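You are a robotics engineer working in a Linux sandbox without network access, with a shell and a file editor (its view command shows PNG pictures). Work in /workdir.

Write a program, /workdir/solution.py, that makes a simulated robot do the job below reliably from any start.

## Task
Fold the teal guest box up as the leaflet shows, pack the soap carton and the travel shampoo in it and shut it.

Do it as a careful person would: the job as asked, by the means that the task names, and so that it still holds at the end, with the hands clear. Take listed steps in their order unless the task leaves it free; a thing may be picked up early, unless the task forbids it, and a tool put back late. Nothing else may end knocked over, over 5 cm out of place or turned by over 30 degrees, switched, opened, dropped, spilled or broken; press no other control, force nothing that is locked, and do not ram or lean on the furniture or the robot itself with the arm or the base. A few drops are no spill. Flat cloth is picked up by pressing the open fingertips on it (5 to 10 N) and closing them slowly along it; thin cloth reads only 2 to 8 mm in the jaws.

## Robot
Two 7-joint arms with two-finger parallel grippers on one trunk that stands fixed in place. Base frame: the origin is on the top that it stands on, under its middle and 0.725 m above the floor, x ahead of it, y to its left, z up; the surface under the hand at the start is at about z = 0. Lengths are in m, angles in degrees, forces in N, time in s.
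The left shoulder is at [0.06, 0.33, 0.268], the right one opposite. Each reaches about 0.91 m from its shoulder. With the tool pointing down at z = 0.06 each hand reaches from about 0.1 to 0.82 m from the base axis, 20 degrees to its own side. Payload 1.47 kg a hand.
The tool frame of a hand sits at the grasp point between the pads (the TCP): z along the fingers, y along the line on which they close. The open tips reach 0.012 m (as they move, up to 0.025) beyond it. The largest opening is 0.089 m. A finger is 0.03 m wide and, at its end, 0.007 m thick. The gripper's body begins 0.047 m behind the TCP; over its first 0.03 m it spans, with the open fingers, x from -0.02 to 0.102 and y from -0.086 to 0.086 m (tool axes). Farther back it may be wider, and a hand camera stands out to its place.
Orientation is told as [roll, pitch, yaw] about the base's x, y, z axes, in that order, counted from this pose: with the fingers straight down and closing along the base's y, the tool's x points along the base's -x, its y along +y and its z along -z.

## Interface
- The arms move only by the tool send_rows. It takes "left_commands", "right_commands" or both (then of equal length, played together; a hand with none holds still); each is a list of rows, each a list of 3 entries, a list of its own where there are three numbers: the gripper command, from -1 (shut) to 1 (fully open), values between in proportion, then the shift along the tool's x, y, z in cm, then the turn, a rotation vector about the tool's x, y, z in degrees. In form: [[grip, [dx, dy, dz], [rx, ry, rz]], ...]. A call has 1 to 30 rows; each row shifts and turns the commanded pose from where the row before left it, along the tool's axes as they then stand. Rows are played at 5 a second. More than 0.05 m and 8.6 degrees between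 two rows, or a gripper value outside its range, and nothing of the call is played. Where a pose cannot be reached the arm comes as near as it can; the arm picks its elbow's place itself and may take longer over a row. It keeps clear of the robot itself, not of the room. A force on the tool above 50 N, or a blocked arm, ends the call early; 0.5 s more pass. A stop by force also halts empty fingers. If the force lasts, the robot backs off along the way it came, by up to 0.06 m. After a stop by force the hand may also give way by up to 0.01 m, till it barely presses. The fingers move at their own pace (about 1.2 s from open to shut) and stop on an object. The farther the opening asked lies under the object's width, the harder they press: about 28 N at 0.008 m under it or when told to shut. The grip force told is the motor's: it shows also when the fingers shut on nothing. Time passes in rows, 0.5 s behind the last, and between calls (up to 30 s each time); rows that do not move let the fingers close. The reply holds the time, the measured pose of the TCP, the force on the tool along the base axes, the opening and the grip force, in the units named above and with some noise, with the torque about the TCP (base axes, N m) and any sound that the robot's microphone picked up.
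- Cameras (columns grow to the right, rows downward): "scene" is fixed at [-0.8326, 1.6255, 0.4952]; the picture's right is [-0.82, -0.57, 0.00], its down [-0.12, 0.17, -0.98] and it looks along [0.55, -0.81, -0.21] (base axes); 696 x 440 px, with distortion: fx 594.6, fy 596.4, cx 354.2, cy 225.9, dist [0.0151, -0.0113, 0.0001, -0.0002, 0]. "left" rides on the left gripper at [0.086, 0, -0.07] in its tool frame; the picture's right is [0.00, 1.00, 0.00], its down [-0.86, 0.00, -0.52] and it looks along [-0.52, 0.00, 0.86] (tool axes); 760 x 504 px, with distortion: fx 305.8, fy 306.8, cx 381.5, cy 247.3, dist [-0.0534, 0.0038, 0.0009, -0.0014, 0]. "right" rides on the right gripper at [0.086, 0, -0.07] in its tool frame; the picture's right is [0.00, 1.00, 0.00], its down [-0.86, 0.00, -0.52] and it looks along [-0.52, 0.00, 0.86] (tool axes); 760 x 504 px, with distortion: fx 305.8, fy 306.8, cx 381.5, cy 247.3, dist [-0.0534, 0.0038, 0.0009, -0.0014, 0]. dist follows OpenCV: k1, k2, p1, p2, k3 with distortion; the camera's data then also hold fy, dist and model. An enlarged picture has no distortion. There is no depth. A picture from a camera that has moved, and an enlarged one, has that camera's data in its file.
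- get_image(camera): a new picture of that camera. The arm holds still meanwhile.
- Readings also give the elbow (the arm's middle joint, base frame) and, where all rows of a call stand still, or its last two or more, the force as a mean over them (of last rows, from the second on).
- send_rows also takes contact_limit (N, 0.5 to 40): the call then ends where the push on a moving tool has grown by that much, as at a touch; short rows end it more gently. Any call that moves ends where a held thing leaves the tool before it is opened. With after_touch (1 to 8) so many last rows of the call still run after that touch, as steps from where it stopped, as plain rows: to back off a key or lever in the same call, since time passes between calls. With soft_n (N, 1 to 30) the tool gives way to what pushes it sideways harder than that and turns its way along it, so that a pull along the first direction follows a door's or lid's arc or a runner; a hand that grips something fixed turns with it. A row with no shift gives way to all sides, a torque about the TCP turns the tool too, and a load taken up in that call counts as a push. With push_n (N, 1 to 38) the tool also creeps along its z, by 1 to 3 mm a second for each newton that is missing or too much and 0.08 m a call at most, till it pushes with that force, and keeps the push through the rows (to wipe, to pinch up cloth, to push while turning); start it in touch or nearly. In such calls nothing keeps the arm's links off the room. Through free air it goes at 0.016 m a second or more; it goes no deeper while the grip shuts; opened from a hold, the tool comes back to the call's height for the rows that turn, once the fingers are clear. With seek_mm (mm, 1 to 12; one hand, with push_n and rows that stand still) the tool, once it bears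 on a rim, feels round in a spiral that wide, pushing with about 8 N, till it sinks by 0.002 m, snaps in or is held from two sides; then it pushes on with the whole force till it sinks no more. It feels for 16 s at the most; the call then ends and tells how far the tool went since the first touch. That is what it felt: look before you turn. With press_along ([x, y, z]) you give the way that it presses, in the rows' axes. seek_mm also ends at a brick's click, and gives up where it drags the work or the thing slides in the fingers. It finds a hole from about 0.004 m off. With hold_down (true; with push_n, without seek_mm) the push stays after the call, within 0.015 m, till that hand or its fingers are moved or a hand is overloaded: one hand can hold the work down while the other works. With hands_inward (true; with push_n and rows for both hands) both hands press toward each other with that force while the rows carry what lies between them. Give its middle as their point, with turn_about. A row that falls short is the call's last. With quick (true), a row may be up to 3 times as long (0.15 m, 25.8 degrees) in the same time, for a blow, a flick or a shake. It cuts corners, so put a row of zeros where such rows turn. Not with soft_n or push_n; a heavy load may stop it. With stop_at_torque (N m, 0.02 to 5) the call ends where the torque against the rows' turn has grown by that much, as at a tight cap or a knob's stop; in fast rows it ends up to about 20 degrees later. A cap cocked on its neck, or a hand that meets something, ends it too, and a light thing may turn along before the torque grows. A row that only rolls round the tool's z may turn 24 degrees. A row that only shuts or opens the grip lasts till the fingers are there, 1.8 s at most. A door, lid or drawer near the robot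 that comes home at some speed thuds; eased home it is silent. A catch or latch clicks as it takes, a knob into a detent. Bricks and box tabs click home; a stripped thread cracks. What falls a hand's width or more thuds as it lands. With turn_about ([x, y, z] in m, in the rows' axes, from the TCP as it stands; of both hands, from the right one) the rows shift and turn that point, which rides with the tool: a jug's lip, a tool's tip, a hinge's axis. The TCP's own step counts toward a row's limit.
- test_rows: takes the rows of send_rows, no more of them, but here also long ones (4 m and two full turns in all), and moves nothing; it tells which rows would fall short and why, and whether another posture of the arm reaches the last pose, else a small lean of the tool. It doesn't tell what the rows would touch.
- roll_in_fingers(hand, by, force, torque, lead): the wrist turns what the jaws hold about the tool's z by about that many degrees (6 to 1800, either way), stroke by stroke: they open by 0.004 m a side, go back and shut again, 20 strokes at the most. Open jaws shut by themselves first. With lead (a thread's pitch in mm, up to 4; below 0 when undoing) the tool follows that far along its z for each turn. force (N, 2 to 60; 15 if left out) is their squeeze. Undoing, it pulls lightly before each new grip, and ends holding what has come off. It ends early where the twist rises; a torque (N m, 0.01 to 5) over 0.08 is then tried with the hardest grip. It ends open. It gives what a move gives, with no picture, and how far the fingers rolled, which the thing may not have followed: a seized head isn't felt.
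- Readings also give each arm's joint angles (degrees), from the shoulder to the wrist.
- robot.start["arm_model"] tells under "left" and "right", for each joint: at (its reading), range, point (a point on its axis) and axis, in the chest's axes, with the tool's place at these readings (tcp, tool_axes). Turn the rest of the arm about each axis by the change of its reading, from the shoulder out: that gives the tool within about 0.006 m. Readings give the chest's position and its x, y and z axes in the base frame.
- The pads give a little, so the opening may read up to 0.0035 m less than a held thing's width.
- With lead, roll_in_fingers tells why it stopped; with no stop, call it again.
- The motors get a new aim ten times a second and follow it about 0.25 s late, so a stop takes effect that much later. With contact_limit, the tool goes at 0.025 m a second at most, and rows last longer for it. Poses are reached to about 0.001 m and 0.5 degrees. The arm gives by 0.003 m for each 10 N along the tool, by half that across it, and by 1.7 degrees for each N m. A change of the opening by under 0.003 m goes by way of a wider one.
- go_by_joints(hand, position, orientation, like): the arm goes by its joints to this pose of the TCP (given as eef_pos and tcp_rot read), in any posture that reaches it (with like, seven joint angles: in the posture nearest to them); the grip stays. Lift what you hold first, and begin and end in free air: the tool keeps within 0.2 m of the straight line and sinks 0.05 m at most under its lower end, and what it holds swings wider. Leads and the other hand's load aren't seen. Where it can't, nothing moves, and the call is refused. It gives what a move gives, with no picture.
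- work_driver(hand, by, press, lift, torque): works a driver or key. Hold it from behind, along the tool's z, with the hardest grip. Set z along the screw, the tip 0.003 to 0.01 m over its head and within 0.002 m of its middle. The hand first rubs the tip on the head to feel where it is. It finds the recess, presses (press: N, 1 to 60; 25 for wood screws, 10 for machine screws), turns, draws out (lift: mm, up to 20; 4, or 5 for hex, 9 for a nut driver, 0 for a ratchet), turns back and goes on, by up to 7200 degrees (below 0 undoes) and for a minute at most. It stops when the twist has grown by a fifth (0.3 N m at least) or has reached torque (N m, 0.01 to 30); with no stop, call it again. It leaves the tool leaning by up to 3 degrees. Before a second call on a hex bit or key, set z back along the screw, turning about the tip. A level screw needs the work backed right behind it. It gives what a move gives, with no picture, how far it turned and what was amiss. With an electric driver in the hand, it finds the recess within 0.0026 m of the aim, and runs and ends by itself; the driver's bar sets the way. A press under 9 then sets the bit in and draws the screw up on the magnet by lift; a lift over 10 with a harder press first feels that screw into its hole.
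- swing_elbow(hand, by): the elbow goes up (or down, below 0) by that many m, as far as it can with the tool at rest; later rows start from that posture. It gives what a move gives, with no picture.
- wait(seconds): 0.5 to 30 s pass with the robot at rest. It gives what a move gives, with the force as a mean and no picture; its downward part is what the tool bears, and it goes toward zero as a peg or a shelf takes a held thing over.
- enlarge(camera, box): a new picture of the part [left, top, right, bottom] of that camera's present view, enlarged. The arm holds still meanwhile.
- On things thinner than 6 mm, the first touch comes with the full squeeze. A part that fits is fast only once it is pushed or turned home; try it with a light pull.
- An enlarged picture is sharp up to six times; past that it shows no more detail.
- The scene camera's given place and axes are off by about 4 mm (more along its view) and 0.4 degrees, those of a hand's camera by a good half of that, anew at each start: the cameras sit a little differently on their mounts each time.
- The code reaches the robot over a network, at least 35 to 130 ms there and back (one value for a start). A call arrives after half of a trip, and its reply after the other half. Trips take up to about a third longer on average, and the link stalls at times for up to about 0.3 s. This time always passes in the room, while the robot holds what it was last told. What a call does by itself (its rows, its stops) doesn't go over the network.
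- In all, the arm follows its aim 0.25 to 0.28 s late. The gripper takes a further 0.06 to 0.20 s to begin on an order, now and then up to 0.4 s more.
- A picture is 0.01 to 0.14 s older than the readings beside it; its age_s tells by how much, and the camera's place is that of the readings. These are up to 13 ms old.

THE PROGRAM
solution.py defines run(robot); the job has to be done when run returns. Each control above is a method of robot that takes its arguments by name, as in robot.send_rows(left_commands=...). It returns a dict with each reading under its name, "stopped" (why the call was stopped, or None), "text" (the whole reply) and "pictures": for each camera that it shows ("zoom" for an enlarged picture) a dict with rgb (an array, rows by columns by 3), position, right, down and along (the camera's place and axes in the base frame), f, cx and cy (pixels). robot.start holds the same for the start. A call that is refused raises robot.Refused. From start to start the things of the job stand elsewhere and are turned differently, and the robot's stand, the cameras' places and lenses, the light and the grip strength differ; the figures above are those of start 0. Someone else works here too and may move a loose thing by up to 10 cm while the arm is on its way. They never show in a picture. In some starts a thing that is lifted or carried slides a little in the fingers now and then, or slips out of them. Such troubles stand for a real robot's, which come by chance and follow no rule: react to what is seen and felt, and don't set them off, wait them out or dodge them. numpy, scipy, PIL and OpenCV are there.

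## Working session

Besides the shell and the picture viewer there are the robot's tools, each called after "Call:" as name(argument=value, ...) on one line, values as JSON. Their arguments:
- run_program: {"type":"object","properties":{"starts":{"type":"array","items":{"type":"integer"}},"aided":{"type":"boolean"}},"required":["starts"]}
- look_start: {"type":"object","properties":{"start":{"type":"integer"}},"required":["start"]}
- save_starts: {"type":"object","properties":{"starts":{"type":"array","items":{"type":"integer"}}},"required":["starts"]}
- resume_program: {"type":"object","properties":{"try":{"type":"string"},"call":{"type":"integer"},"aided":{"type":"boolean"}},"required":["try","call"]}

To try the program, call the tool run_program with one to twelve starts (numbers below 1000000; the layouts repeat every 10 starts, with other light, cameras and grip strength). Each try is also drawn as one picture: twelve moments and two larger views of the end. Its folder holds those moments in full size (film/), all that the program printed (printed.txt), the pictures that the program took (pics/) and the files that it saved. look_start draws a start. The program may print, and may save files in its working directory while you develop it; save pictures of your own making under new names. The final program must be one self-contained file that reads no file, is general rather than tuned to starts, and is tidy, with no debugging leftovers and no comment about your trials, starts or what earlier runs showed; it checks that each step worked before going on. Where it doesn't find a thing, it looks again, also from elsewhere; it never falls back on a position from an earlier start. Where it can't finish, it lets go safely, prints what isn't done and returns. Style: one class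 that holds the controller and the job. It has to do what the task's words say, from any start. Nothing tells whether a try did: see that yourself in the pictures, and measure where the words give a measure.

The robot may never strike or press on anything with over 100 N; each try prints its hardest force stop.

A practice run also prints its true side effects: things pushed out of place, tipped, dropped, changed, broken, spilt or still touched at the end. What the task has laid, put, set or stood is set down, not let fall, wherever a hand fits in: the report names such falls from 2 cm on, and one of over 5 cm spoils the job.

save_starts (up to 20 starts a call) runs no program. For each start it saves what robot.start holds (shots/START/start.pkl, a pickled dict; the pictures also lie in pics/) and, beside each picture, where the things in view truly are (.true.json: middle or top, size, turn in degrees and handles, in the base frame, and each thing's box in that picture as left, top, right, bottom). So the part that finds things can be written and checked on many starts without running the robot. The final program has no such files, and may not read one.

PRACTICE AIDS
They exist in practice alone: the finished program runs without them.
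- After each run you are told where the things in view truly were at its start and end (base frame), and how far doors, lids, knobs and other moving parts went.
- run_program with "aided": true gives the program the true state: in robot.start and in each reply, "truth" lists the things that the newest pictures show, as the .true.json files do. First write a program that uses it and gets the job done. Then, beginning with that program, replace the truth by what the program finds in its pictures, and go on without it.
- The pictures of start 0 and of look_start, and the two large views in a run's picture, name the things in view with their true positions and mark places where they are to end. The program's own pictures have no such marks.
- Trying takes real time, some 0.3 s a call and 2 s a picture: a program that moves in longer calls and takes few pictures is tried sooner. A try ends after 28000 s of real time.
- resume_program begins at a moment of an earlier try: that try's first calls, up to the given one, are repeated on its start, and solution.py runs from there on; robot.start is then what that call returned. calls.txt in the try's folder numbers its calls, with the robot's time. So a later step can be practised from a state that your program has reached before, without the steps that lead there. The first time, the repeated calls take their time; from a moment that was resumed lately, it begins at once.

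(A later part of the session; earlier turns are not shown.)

```bash
cd /workdir; ls; ls dev dev/src; wc -l dev/src/*.py; cat dev/src/00_head.py dev/src/10_arms.py
```

```text
dev
pics
runs
shots
solution.py
start0
dev:
ang.py
base.py
build.py
cam.py
e.py
ed.py
fake.py
kin.py
lg.sh
lib.py
mk.sh
off.py
sheet.py
src
src_033
src_033b
src_034
src_036
src_037

dev/src:
00_head.py
10_arms.py
20_card.py
30_look.py
40_flat.py
50_walls.py
60_items.py
70_lid.py
80_job.py
90_dbg.py
  150 dev/src/00_head.py
  336 dev/src/10_arms.py
   51 dev/src/20_card.py
   36 dev/src/30_look.py
  309 dev/src/40_flat.py
   84 dev/src/50_walls.py
  111 dev/src/60_items.py
  119 dev/src/70_lid.py
   32 dev/src/80_job.py
   86 dev/src/90_dbg.py
 1314 total
"""Folds the teal guest box from its flat blank, packs soap and shampoo, and shuts it.

World lengths are in metres. Places on the box are in millimetres in the box's own frame:
u to its right, v towards the lid, z up, from the middle of its floor.
"""
import re
from collections import namedtuple

import cv2
import numpy as np
from scipy.optimize import least_squares
from scipy.spatial.transform import Rotation

HANDS = ("left", "right")
SIDE = {"left": 1, "right": -1}
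OTHER = {"left": "right", "right": "left"}
X, Y, Z = np.eye(3)
OPEN = 0.089
FINGER = 0.03               # a finger's width
ROW_TIME = 0.2
FRONT_LIMIT = 0.37          # the blank stays behind this x: the leaflet or the table's edge is there
DRAG_FOLLOWS = 0.68         # the share of a dragging stroke that the blank follows
PRELOAD = 0.0025
FLAT_WORK, FRONT_WORK, BOX_WORK = 0.19, 0.26, 0.29      # x of the box's middle at three stages of the job
# Card springs back: how far each kind of flap is creased, and the angles between which it has to rest then.
CREASES = {"front": (166, 80, 100), "front ear": (168, 80, 100), "back ear": (161, 83, 100),
           "inner": (97, 40, 70), "wing": (166, 84, 105)}
HELD = 10                   # the lid leans this far from upright while its wings are creased
AJAR = 57                   # the lid leans this far from upright while its tuck flap is bent in
ITEMS = {"soap": (0.082, 0.052, 0.024), "shampoo": (0.103, 0.042, 0.022)}
ELBOW_ROOM = 0.425          # the elbows stay this near the middle: a wall may stand beside an arm
MOST_SWING = 44             # the arm does not keep its elbow swung farther than this
HAND_OUTLINE = np.array([(x, side * y, z) for side in (1, 0, -1) for x, y, z in (
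    (0.015, 0.055, 0.012), (-0.015, 0.055, 0.012), (0.02, 0.086, -0.05), (-0.02, 0.086, -0.05), (0.11, 0.025, -0.08),
    (-0.058, 0.022, -0.1), (0.03, 0.03, -0.2), (-0.03, 0.03, -0.2))])
POLE = (np.array([0.0, 0.0, 0.1]), np.array([-0.1, 0.0, 0.7]))

# A hand's state: the point midway between the fingertips, the tool's axes, and the opening.
Pose = namedtuple("Pose", "tip axes gap")


# A panel of the flat blank: what it hangs on, a point of that crease, the way out from it, its outline.
Panel = namedtuple("Panel", "parent crease out outline")
CARD = 1.9
HALF_U, HALF_V, WALL, EAR = 90.6, 58.3, 58.3, 54.5


def draw_blank():
    def both_sides(half):
        return half + [(-u, v) for u, v in half[::-1]]

    notch = [(10.5 * np.cos(a), -117 + 10.5 * np.sin(a)) for a in (1.3, 0.8, 0.4, 0.0)]
    corner = [(58 + 20 * np.cos(a), 264 + 20 * np.sin(a)) for a in np.linspace(0, np.pi / 2, 5)]
    blank = {
        "floor": Panel(None, (0, 0), (0, 1), both_sides([(90.6, -58.3), (90.6, 58.3)])),
        "front": Panel("floor", (0, -58.3), (0, -1), both_sides(notch + [(88.5, -117), (88.5, -58.3)])),
        "back": Panel("floor", (0, 58.3), (0, 1), both_sides([(88.5, 58.3), (88.5, 116.3)])),
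        "lid": Panel("back", (0, 116.3), (0, 1), both_sides([(82.5, 116.3), (82.5, 231)])),
        "tuck": Panel("lid", (0, 231), (0, 1), both_sides([(78, 231)] + corner)),
    }
    ear = [(88.5, 60.5), (138, 61), (143, 65), (143, 98.5), (118, 112.5), (88.5, 114.5)]
    wing = [(82.5, 119.5), (92, 121), (101, 126), (110, 134), (122, 151), (132, 168), (132, 209), (82.5, 227)]
    for side in (1, -1):
        for name, parent, crease, outline in (
                ("front ear", "front", (88.5, -82), [(u, -v) for u, v in ear]),
                ("back ear", "back", (88.5, 82), ear),
                ("outer", "floor", (90.6, 0), [(90.6, -59.5), (148.9, -59.5), (148.9, 59.5), (90.6, 59.5)]),
                ("rim", ("outer", side), (148.9, 0), [(148.9, -59.5), (153.6, -56), (153.6, 56), (148.9, 59.5)]),
                ("inner", ("rim", side), (153.6, 0), [(153.6, -56), (210.5, -53), (210.5, 53), (153.6, 56)]),
                ("wing", "lid", (82.5, 185), wing)):
            blank[name, side] = Panel(parent, (side * crease[0], crease[1]), (side, 0),
                                      [(side * u, v) for u, v in outline][::side])
    return {name: Panel(p.parent, np.r_[p.crease, CARD / 2], np.r_[p.out, 0.0],
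                        np.c_[p.outline, np.full(len(p.outline), CARD / 2)]) for name, p in blank.items()}


BLANK = draw_blank()


class Failed(Exception):
    """A step did not work and may be tried again."""


class GiveUp(Exception):
    """A step did not work, even when tried again."""


def turn(axis, degrees):
    axis = np.asarray(axis, float)
    return Rotation.from_rotvec(axis / np.linalg.norm(axis) * np.radians(degrees)).as_matrix()


def unit(vector):
    return np.asarray(vector, float) / np.linalg.norm(vector)


def heading(vector):
    return np.degrees(np.arctan2(vector[1], vector[0]))


def wrap(degrees):
    return (degrees + 180.0) % 360.0 - 180.0


def cosd(degrees):
    return np.cos(np.radians(degrees))


def sind(degrees):
    return np.sin(np.radians(degrees))


def tool(camera, fingers=-Z):
    """Tool axes with the fingers pointing along `fingers` and the camera on the side `camera`."""
    z = unit(fingers)
    x = unit(camera - z * np.dot(camera, z))
    return np.column_stack([x, np.cross(z, x), z])


def finger_length(gap):
    """How far the fingertips reach beyond the TCP; they swing forward as they shut."""
    return np.sqrt(0.0546 ** 2 - (gap / 2 - 0.0089) ** 2) - 0.0293


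def tcp_of(pose):
    return pose.tip - pose.axes[:, 2] * finger_length(pose.gap)


def lifted(pose, height):
    return pose._replace(tip=pose.tip + Z * height)


def drawn_back(pose, distance):
    return pose._replace(tip=pose.tip - pose.axes[:, 2] * distance)


def stand_off(normal):
    """How far (mm) the axis of shut fingers is from a card that they touch; `normal` is in the tool's x, y."""
    x, y = np.abs(normal)
    return CARD / 2 + max(15 * x + 4 * y, 6 * x + 12.5 * y)


def kind(name):
    return name if isinstance(name, str) else name[0]


def springs_back_to(degrees):
    return 0.6 * (degrees - 12)


class Job:
    def __init__(self, robot):
        self.robot = robot
        self.reply = robot.start
        self.arm_model = robot.start["arm_model"]
        self.chest = np.array(robot.start["chest position"])
        self.aim = {hand: self.measured(hand) for hand in HANDS}
        self.room = {hand: max(ELBOW_ROOM, SIDE[hand] * self.aim[hand].tip[1]) for hand in HANDS}
        self.work_y = 0.025 * np.sign(self.room["left"] - self.room["right"])
        for hand in HANDS:
            self.room[hand] += max(0.0, self.crowding(hand, self.joints(hand))[0])
        self.centre, self.axes = None, None
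        self.folds = dict.fromkeys(BLANK, 0.0)
        self.items, self.no_good = {}, []
        self.dbg_init()  #dbg

    # ------------------------------------------------------------------ readings

    def measured(self, hand, gap=None):
        gap = self.width(hand) if gap is None else gap
        axes = Rotation.from_euler("xyz", self.reply[hand + "_tcp_rot"], degrees=True).as_matrix() @ tool(-X)
        return Pose(np.array(self.reply[hand + "_eef_pos"]) + axes[:, 2] * finger_length(gap), axes, gap)

    def width(self, hand):
        return float(np.clip(self.reply[hand + "_gripper_width"], 0.0, OPEN))

    def force(self, hand):
        return np.array(self.reply[hand + "_ft_force"])

    def joints(self, hand):
        return np.array(self.reply[hand + "_joint angles"], float)

    def resync(self, hand):
        """After a touch the commanded pose is known only roughly, till the next move by joints."""
        self.aim[hand] = self.measured(hand, self.aim[hand].gap)

    # ------------------------------------------------------------------ the arms' postures

    def shoulder(self, hand):
        return self.chest + self.arm_model[hand]["point"][0]

    def chain(self, hand, joints):
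        """TCP, tool axes, and a point and the direction of each joint's axis."""
        model = self.arm_model[hand]
        own_axes = np.array(model["axis"]) / np.linalg.norm(model["axis"], axis=1)[:, None]
        steps = Rotation.from_rotvec(own_axes * np.radians(joints - np.array(model["at"]))[:, None]).as_matrix()
        frame, origin, points, axes = np.eye(3), self.chest, [], []
        for point, axis, step in zip(np.array(model["point"]), own_axes, steps):
            points.append(origin + frame @ point)
            axes.append(frame @ axis)
            origin, frame = origin + frame @ (point - step @ point), frame @ step
        return origin + frame @ model["tcp"], frame @ np.array(model["tool_axes"]).T, np.array(points), np.array(axes)

    def crowding(self, hand, joints):
        """By how much (m) the arm reaches towards a wall, the camera pole or a joint's end."""
        tcp, _, points, axes = self.chain(hand, joints)
        room = max(self.room[hand], SIDE[hand] * tcp[1])
        across = abs(axes[3][1])
        elbow = SIDE[hand] * points[3][1] + 0.1 * across + 0.05 * np.sqrt(1.0 - min(across, 1.0) ** 2)
        upper_arm = SIDE[hand] * (0.25 * points[1][1] + 0.75 * points[2][1]) + 0.05
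        limbs = np.array([points[2], points[3], (points[3] + points[4]) / 2, points[4]]) - POLE[0]
        along = unit(POLE[1] - POLE[0])
        from_pole = np.linalg.norm(limbs - np.outer(limbs @ along, along), axis=1)
        low, high = np.array(self.arm_model[hand]["range"]).T
        ends = (np.maximum(low - joints, joints - high) + 4.0) * 0.002
        behind = -0.1 - 0.8 * max(points[3][2] - 0.35, 0.0) - points[3][0]
        line = unit(points[5] - points[1])
        sideways = unit(np.cross(Z, line)) @ unit(np.cross(np.cross(line, points[3] - points[1]), line))
        swung = 0.3 * (abs(sideways) - sind(MOST_SWING))
        folded = 0.205 - np.linalg.norm((points[6] - points[0])[:2])
        twisted = 0.0003 * (abs(joints[2]) - 90)
        return np.r_[elbow - room, upper_arm - room, behind, swung, [0.11, 0.14, 0.09, 0.09] - from_pole, folded, twisted, ends]

    def solve(self, hand, joints, pose, steps, aside=None):
        """The posture at `pose` that takes the least motion, or has the elbow `aside` m out of the arm's plane."""
        for _ in range(steps):
            tcp, frame, points, axes = self.chain(hand, joints)
            error = np.r_[tcp_of(pose) - tcp, Rotation.from_matrix(pose.axes @ frame.T).as_rotvec()]
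            jacobian = np.vstack([np.cross(axes, tcp - points).T, axes.T])
            if aside is not None:
                inward = SIDE[hand] * unit(np.cross(points[5] - points[1], Z))
                error = np.r_[error, aside - inward @ (points[3] - points[1])]
                jacobian = np.vstack([jacobian, np.cross(axes, points[3] - points) @ inward * (np.arange(7) < 3)])
            step = np.degrees(jacobian.T @ np.linalg.solve(jacobian @ jacobian.T + 1e-5 * np.eye(len(error)), error))
            joints = joints + step * min(1.0, 25 / np.abs(step).max(initial=1e-9))
        return joints

    def worst_crowding(self, hand, joints, poses):
        """The most that the arm is crowded as rows lead it through the poses."""
        worst = -1.0
        for pose in poses:
            joints = self.solve(hand, joints, pose, 2)
            worst = max(worst, self.crowding(hand, joints).max())
        missed = np.linalg.norm(self.chain(hand, joints)[0] - tcp_of(poses[-1]))
        return worst if missed < 0.003 else worst + 1.0

    def wrist_angle(self, hand, pose):
        """The camera's bearing from the arm's own plane; the wrist cannot turn through 180 degrees."""
        upright = Rotation.align_vectors([-Z], [pose.axes[:, 2]])[0].as_matrix() @ pose.axes
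        return wrap(heading(upright[:, 0]) - heading(pose.tip - self.shoulder(hand)))

    def best_posture(self, hand, poses):
        """The crowding, and an elbow-up posture at the first pose swung as far as all the poses need."""
        bearing = -SIDE[hand] * heading(poses[0].tip - self.shoulder(hand))
        seed = np.array([bearing, -10.0, 0.0, 140.0, 0.0, 50.0, SIDE[hand] * self.wrist_angle(hand, poses[0])])
        upright, found = self.solve(hand, seed, poses[0], 10, 0.0), []
        for offsets in ((0.0, 0.03, 0.06, 0.09, 0.12, 0.15, 0.18), (-0.04, -0.08, -0.12)):
            joints = upright
            for aside in offsets:
                joints = self.solve(hand, joints, poses[0], 6, aside)
                if abs(joints[2]) > 90:
                    joints = joints * [1, -1, 1, 1, 1, 1, 1] + [180, 0, 180, 0, 0, 0, 0]
                joints[::2] = wrap(joints[::2])
                found.append((self.worst_crowding(hand, joints, poses), joints))
                if found[-1][0] < -0.005:
                    return found[-1]
        return min(found, key=lambda option: option[0])

    # ------------------------------------------------------------------ moving

    @staticmethod
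    def row(last, pose):
        shift = 100 * last.axes.T @ (tcp_of(pose) - tcp_of(last))
        twist = Rotation.from_matrix(last.axes.T @ pose.axes).as_rotvec(degrees=True)
        return [float(np.clip(2 * pose.gap / OPEN - 1, -1, 1)), shift.tolist(), twist.tolist()]

    def play(self, paths, **options):
        """Plays {hand: [Pose, ...]}, a row for each pose. Returns why it stopped, or None."""
        count = max(len(path) for path in paths.values())
        paths = {hand: list(path) + [path[-1]] * (count - len(path)) for hand, path in paths.items()}
        for first in range(0, count, 30):
            commands = {}
            for hand, path in paths.items():
                poses = [self.aim[hand]] + path[first:first + 30]
                commands[hand + "_commands"] = [self.row(*pair) for pair in zip(poses, poses[1:])]
                self.aim[hand] = poses[-1]
            self.reply = self.robot.send_rows(**commands, **options)
            self.dbg_row(paths, options)  #dbg
            stopped = self.reply["stopped"]
            if stopped and "left the tool" in stopped:
                row = first + int(re.search(r"row (\d+)", stopped)[1]) - 1
                self.aim.update({hand: self.measured(hand, path[row].gap) for hand, path in paths.items()})
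                return self.play({hand: self.line(self.aim[hand], [path[row]], 0.05) + path[row + 1:]
                                  for hand, path in paths.items()}, **options)
            if stopped:
                for hand in paths:
                    self.resync(hand)
                return stopped
        return None

    @staticmethod
    def line(start, goals, speed=0.2, spin=40.0):
        """Rows along straight lines from `start` through the poses `goals`."""
        path = []
        for goal in goals:
            twist = Rotation.from_matrix(start.axes.T @ goal.axes).as_rotvec()
            angle = np.linalg.norm(twist)
            length = np.linalg.norm(goal.tip - start.tip)
            swing = length + 0.025 * angle + abs(finger_length(goal.gap) - finger_length(start.gap))
            time = max(length / speed, swing / 0.24, np.degrees(angle) / spin, abs(goal.gap - start.gap) / 0.07)
            count = max(1, int(np.ceil(time / ROW_TIME - 1e-6)))
            for share in np.arange(1, count + 1) / count:
                path.append(Pose(start.tip + (goal.tip - start.tip) * share,
                                 start.axes @ Rotation.from_rotvec(twist * share).as_matrix(),
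                                 start.gap + (goal.gap - start.gap) * share))
            start = goal
        return path

    def move(self, hand, *goals, speed=0.2, spin=40.0, **options):
        return self.play({hand: self.line(self.aim[hand], goals, speed, spin)}, **options)

    def shifted(self, hand, by):
        return self.aim[hand]._replace(tip=self.aim[hand].tip + by)

    def set_gap(self, hand, gap):
        """Opens or shuts the fingers with their tips staying at their height."""
        goal = self.aim[hand]._replace(gap=gap)
        return self.play({hand: self.line(self.aim[hand], [goal]) + [goal] * 2})

    def rise(self, hand, height):
        """Lifts the fingertips straight up to at least `height`."""
        if self.aim[hand].tip[2] < height - 0.002:
            self.move(hand, self.shifted(hand, Z * (height - self.aim[hand].tip[2])))
        self.true_up(hand)

    def true_up(self, hand):
        """In free air: takes out what touches and rows that fell short have left of an error."""
        aim, now = self.aim[hand], self.measured(hand, self.aim[hand].gap)
        twist = Rotation.from_matrix(aim.axes.T @ now.axes).magnitude()
        if np.linalg.norm(aim.tip - now.tip) + 0.05 * twist > 0.0018:
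            self.by_joints(hand, aim, self.joints(hand))

    def at_arms_length(self, hand, pose, least):
        outward = (pose.tip - self.shoulder(hand)) * [1, 1, 0]
        return pose._replace(tip=pose.tip + unit(outward) * max(0.0, least - np.linalg.norm(outward)))

    def level_path(self, hand, goal):
        """Rows to `goal` that pass round the arm's own base and turn the wrist the way it can go."""
        start, shoulder = self.aim[hand], self.shoulder(hand)
        wrist = [self.wrist_angle(hand, pose) for pose in (start, goal)]
        bearing = [heading(pose.tip - shoulder) for pose in (start, goal)]
        reach = [np.linalg.norm((pose.tip - shoulder)[:2]) for pose in (start, goal)]
        yaw = wrist[1] - wrist[0] + bearing[1] - bearing[0]
        lean = Rotation.from_matrix(start.axes.T @ turn(Z, -yaw) @ goal.axes).as_rotvec()
        stages = []
        for share in np.linspace(0, 1, 2 + int(max(abs(yaw), 3 * abs(bearing[1] - bearing[0])) / 40))[1:]:
            axes = turn(Z, yaw * share) @ start.axes @ Rotation.from_rotvec(lean * share).as_matrix()
            stage = Pose(start.tip + (goal.tip - start.tip) * share, axes, goal.gap)
            stages.append(self.at_arms_length(hand, stage, min(0.26, *reach)))
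        return self.line(start._replace(gap=goal.gap), stages)

    def by_joints(self, hand, pose, posture):
        """Goes to the pose in the posture nearest to `posture`. False if the arm finds no way."""
        orientation = Rotation.from_matrix(pose.axes @ tool(-X).T).as_euler("xyz", degrees=True)
        try:
            self.reply = self.robot.go_by_joints(hand=hand, position=tcp_of(pose).tolist(),
                                                 orientation=orientation.tolist(), like=posture.tolist())
        except self.robot.Refused:
            self.log('   <refused', hand, pose.tip, str(__import__('sys').exc_info()[1])[:200])  #dbg
            return False
        self.aim[hand] = pose
        self.dbg_row({hand: [pose]}, {"joints": posture.round()})  #dbg
        return True

    def joint_route(self, hand, across, posture):
        """Stations on or above the rows `across`, with postures, between which the arm sags and swings out least."""
        routes, now = [], self.joints(hand)
        allowed = max(0.0, *(self.crowding(hand, joints).max() for joints in (now, posture)))
        for count, anew in ((1, False), (2, False), (2, True), (3, False), (3, True), (5, False), (5, True)):
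            stations = [self.at_arms_length(hand, lifted(across[max(len(across) * k // count - 1, 0)], 0.01), 0.265)
                        for k in range(1, count)]
            postures = [self.best_posture(hand, [station])[1] if anew else
                        self.solve(hand, now + (posture - now) * (k + 1) / count, station, 6)
                        for k, station in enumerate(stations)] + [posture]
            passed = [first + share * (second - first) for first, second in zip([now] + postures, postures)
                      for share in (0.25, 0.5, 0.75, 1.0)]
            lowest = min(self.chain(hand, joints)[0][2] for joints in passed)
            sag = min(tcp_of(self.aim[hand])[2], tcp_of(across[-1])[2]) - lowest
            trouble = max(sag - 0.008, max(self.crowding(hand, joints).max() for joints in passed) - allowed - 0.006)
            routes.append((max(trouble, 0.0) + 0.001 * count, sag, list(zip(stations + across[-1:], postures))))
            if trouble < 0.002:
                break
        self.log('   <route', hand, [round(float(route[0]), 3) for route in routes])  #dbg
        return min(routes, key=lambda route: route[0])[1:]

    def travel(self, hand, goal, height, then=()):
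        """Up to `height`, across, and down to `goal`, in a posture that also suits the poses `then`."""
        self.rise(hand, height)
        above = goal._replace(tip=np.r_[goal.tip[:2], max(height, goal.tip[2])])
        across = self.level_path(hand, above)
        down = self.line(above, [goal]) if above.tip[2] > goal.tip[2] else []
        last = then[-1] if then else goal
        ahead = down + self.line(goal, [*then, last._replace(tip=np.r_[last.tip[:2], max(height, 0.1, last.tip[2])])])
        if self.worst_crowding(hand, self.joints(hand), across + ahead) < 0.002:
            stopped = self.play({hand: across + down})
        else:
            if abs(self.aim[hand].gap - goal.gap) > 0.001:
                self.play({hand: self.line(self.aim[hand], [self.aim[hand]._replace(gap=goal.gap)])})
            posture = self.best_posture(hand, [above] + ahead)[1]
            sag, route = self.joint_route(hand, across, posture)
            if sag > 0.02 and height < 0.15:
                return self.travel(hand, goal, height + max(sag, 0.04), then)
            arrived = [self.by_joints(hand, *station) for station in route][-1]
            if not arrived:
                detour = Pose(np.array([0.29, SIDE[hand] * 0.3, max(0.2, height)]), tool(X), goal.gap)
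                self.by_joints(hand, detour, self.best_posture(hand, [detour])[1])
                if not self.by_joints(hand, above, posture):
                    raise Failed(f"the {hand} arm finds no way")
            stopped = self.reply["stopped"] or (self.play({hand: down}) if down else None)
        if stopped or np.linalg.norm(self.measured(hand, goal.gap).tip - goal.tip) > 0.006:
            self.resync(hand)
            raise Failed(f"the {hand} arm did not get where it was sent")

    def reachable(self, hand, pose):
        """Asks the robot whether some posture of the arm reaches the pose."""
        text = self.robot.test_rows(**{hand + "_commands": [self.row(self.aim[hand], pose)]})["text"]
        self.log('   <test', hand, pose.tip.round(3), text[:260])  #dbg
        return "fall short" not in text or "another posture" in text

    def park(self, hand, y=0.25):
        side = SIDE[hand]
        camera = side * Y if y < 0.3 else X
        self.travel(hand, Pose(np.array([0.29, side * y, 0.12]), tool(camera), self.aim[hand].gap), 0.1)

    def touch_down(self, hand, floor=-0.003, speed=0.015):
        """Lowers the hand gently till it touches, but no lower than `floor`. True at a touch."""
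        last = self.aim[hand]
        stopped = self.move(hand, self.shifted(hand, Z * (floor - last.tip[2])), speed=speed, contact_limit=3)
        self.aim[hand] = last._replace(tip=np.r_[last.tip[:2], self.aim[hand].tip[2]])
        return bool(stopped)

    def press_against(self, hand, direction, most, force=6.0):
        """Steps along the table till an edge pushes back with `force`. False if none does within `most`."""
        gone, table = 0.0, self.measured(hand).tip[2]
        while gone < most:
            bearing, risen = max(self.force(hand)[2], 0.0), self.measured(hand).tip[2] - table
            missing = force + np.dot(self.force(hand), direction) + 0.5 * bearing
            if missing < 0 and risen < 0.0006:
                return True
            step = np.clip(missing * 0.0004, 0.0006 * (missing > 0), 0.0025)
            sink = min(risen, 0.001) if risen >= 0.0006 else -0.0003 * max(bearing - 3.5, 0.0)
            self.play({hand: [self.shifted(hand, direction * step - Z * sink)] * 3})
            gone += max(step, 0.001)
        return missing < 2

    def hold_down(self, hand, point, axes, force=18):
        """Pins the card to the table with shut fingers; the push stays till the hand is moved."""
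        self.travel(hand, Pose(point + Z * 0.008, axes, 0.0), 0.09)
        self.touch_down(hand)
        self.move(hand, self.shifted(hand, -Z * 0.0035), speed=0.008)
        for _ in range(3):
            if not self.play({hand: [self.aim[hand]] * 5}, push_n=force, hold_down=True):
                break
        self.resync(hand)

    def ease(self, hand, points):
        """How far (m) points lie inside the part of the table where an upright hand works easily."""
        points = np.asarray(points)[..., :2]
        own, other = (np.linalg.norm(points - self.shoulder(h)[:2], axis=-1) for h in (hand, OTHER[hand]))
        nearest = 0.25 if self.room[hand] < 0.55 else 0.22
        return np.minimum.reduce([own - nearest, 0.6 - own, other - 0.22, np.linalg.norm(points, axis=-1) - 0.14,
                                  points[..., 0] - 0.11, 0.33 - points[..., 0]])

    def body_clearance(self, pose):
        """How far (m) a hand stays from the arms' bases and the camera pole."""
        outline = tcp_of(pose) + HAND_OUTLINE @ pose.axes.T
        bases = [np.linalg.norm((outline - self.shoulder(hand))[:, :2], axis=1).min() - 0.065 for hand in HANDS]
        return min(*bases, np.linalg.norm(outline[:, :2] - [0.015, 0.0], axis=1).min() - 0.05)

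    def make_room(self, hand, *points):
        """Parks the other hand if it is near the way of this one to the points."""
        side, other = SIDE[hand], self.aim[OTHER[hand]].tip
        farthest = max(-side * point[1] for point in points)
        if other[0] > 0.1 and -side * other[1] < min(farthest + 0.17, 0.34):
            self.park(OTHER[hand], 0.25 if farthest < 0.08 else 0.345)
```

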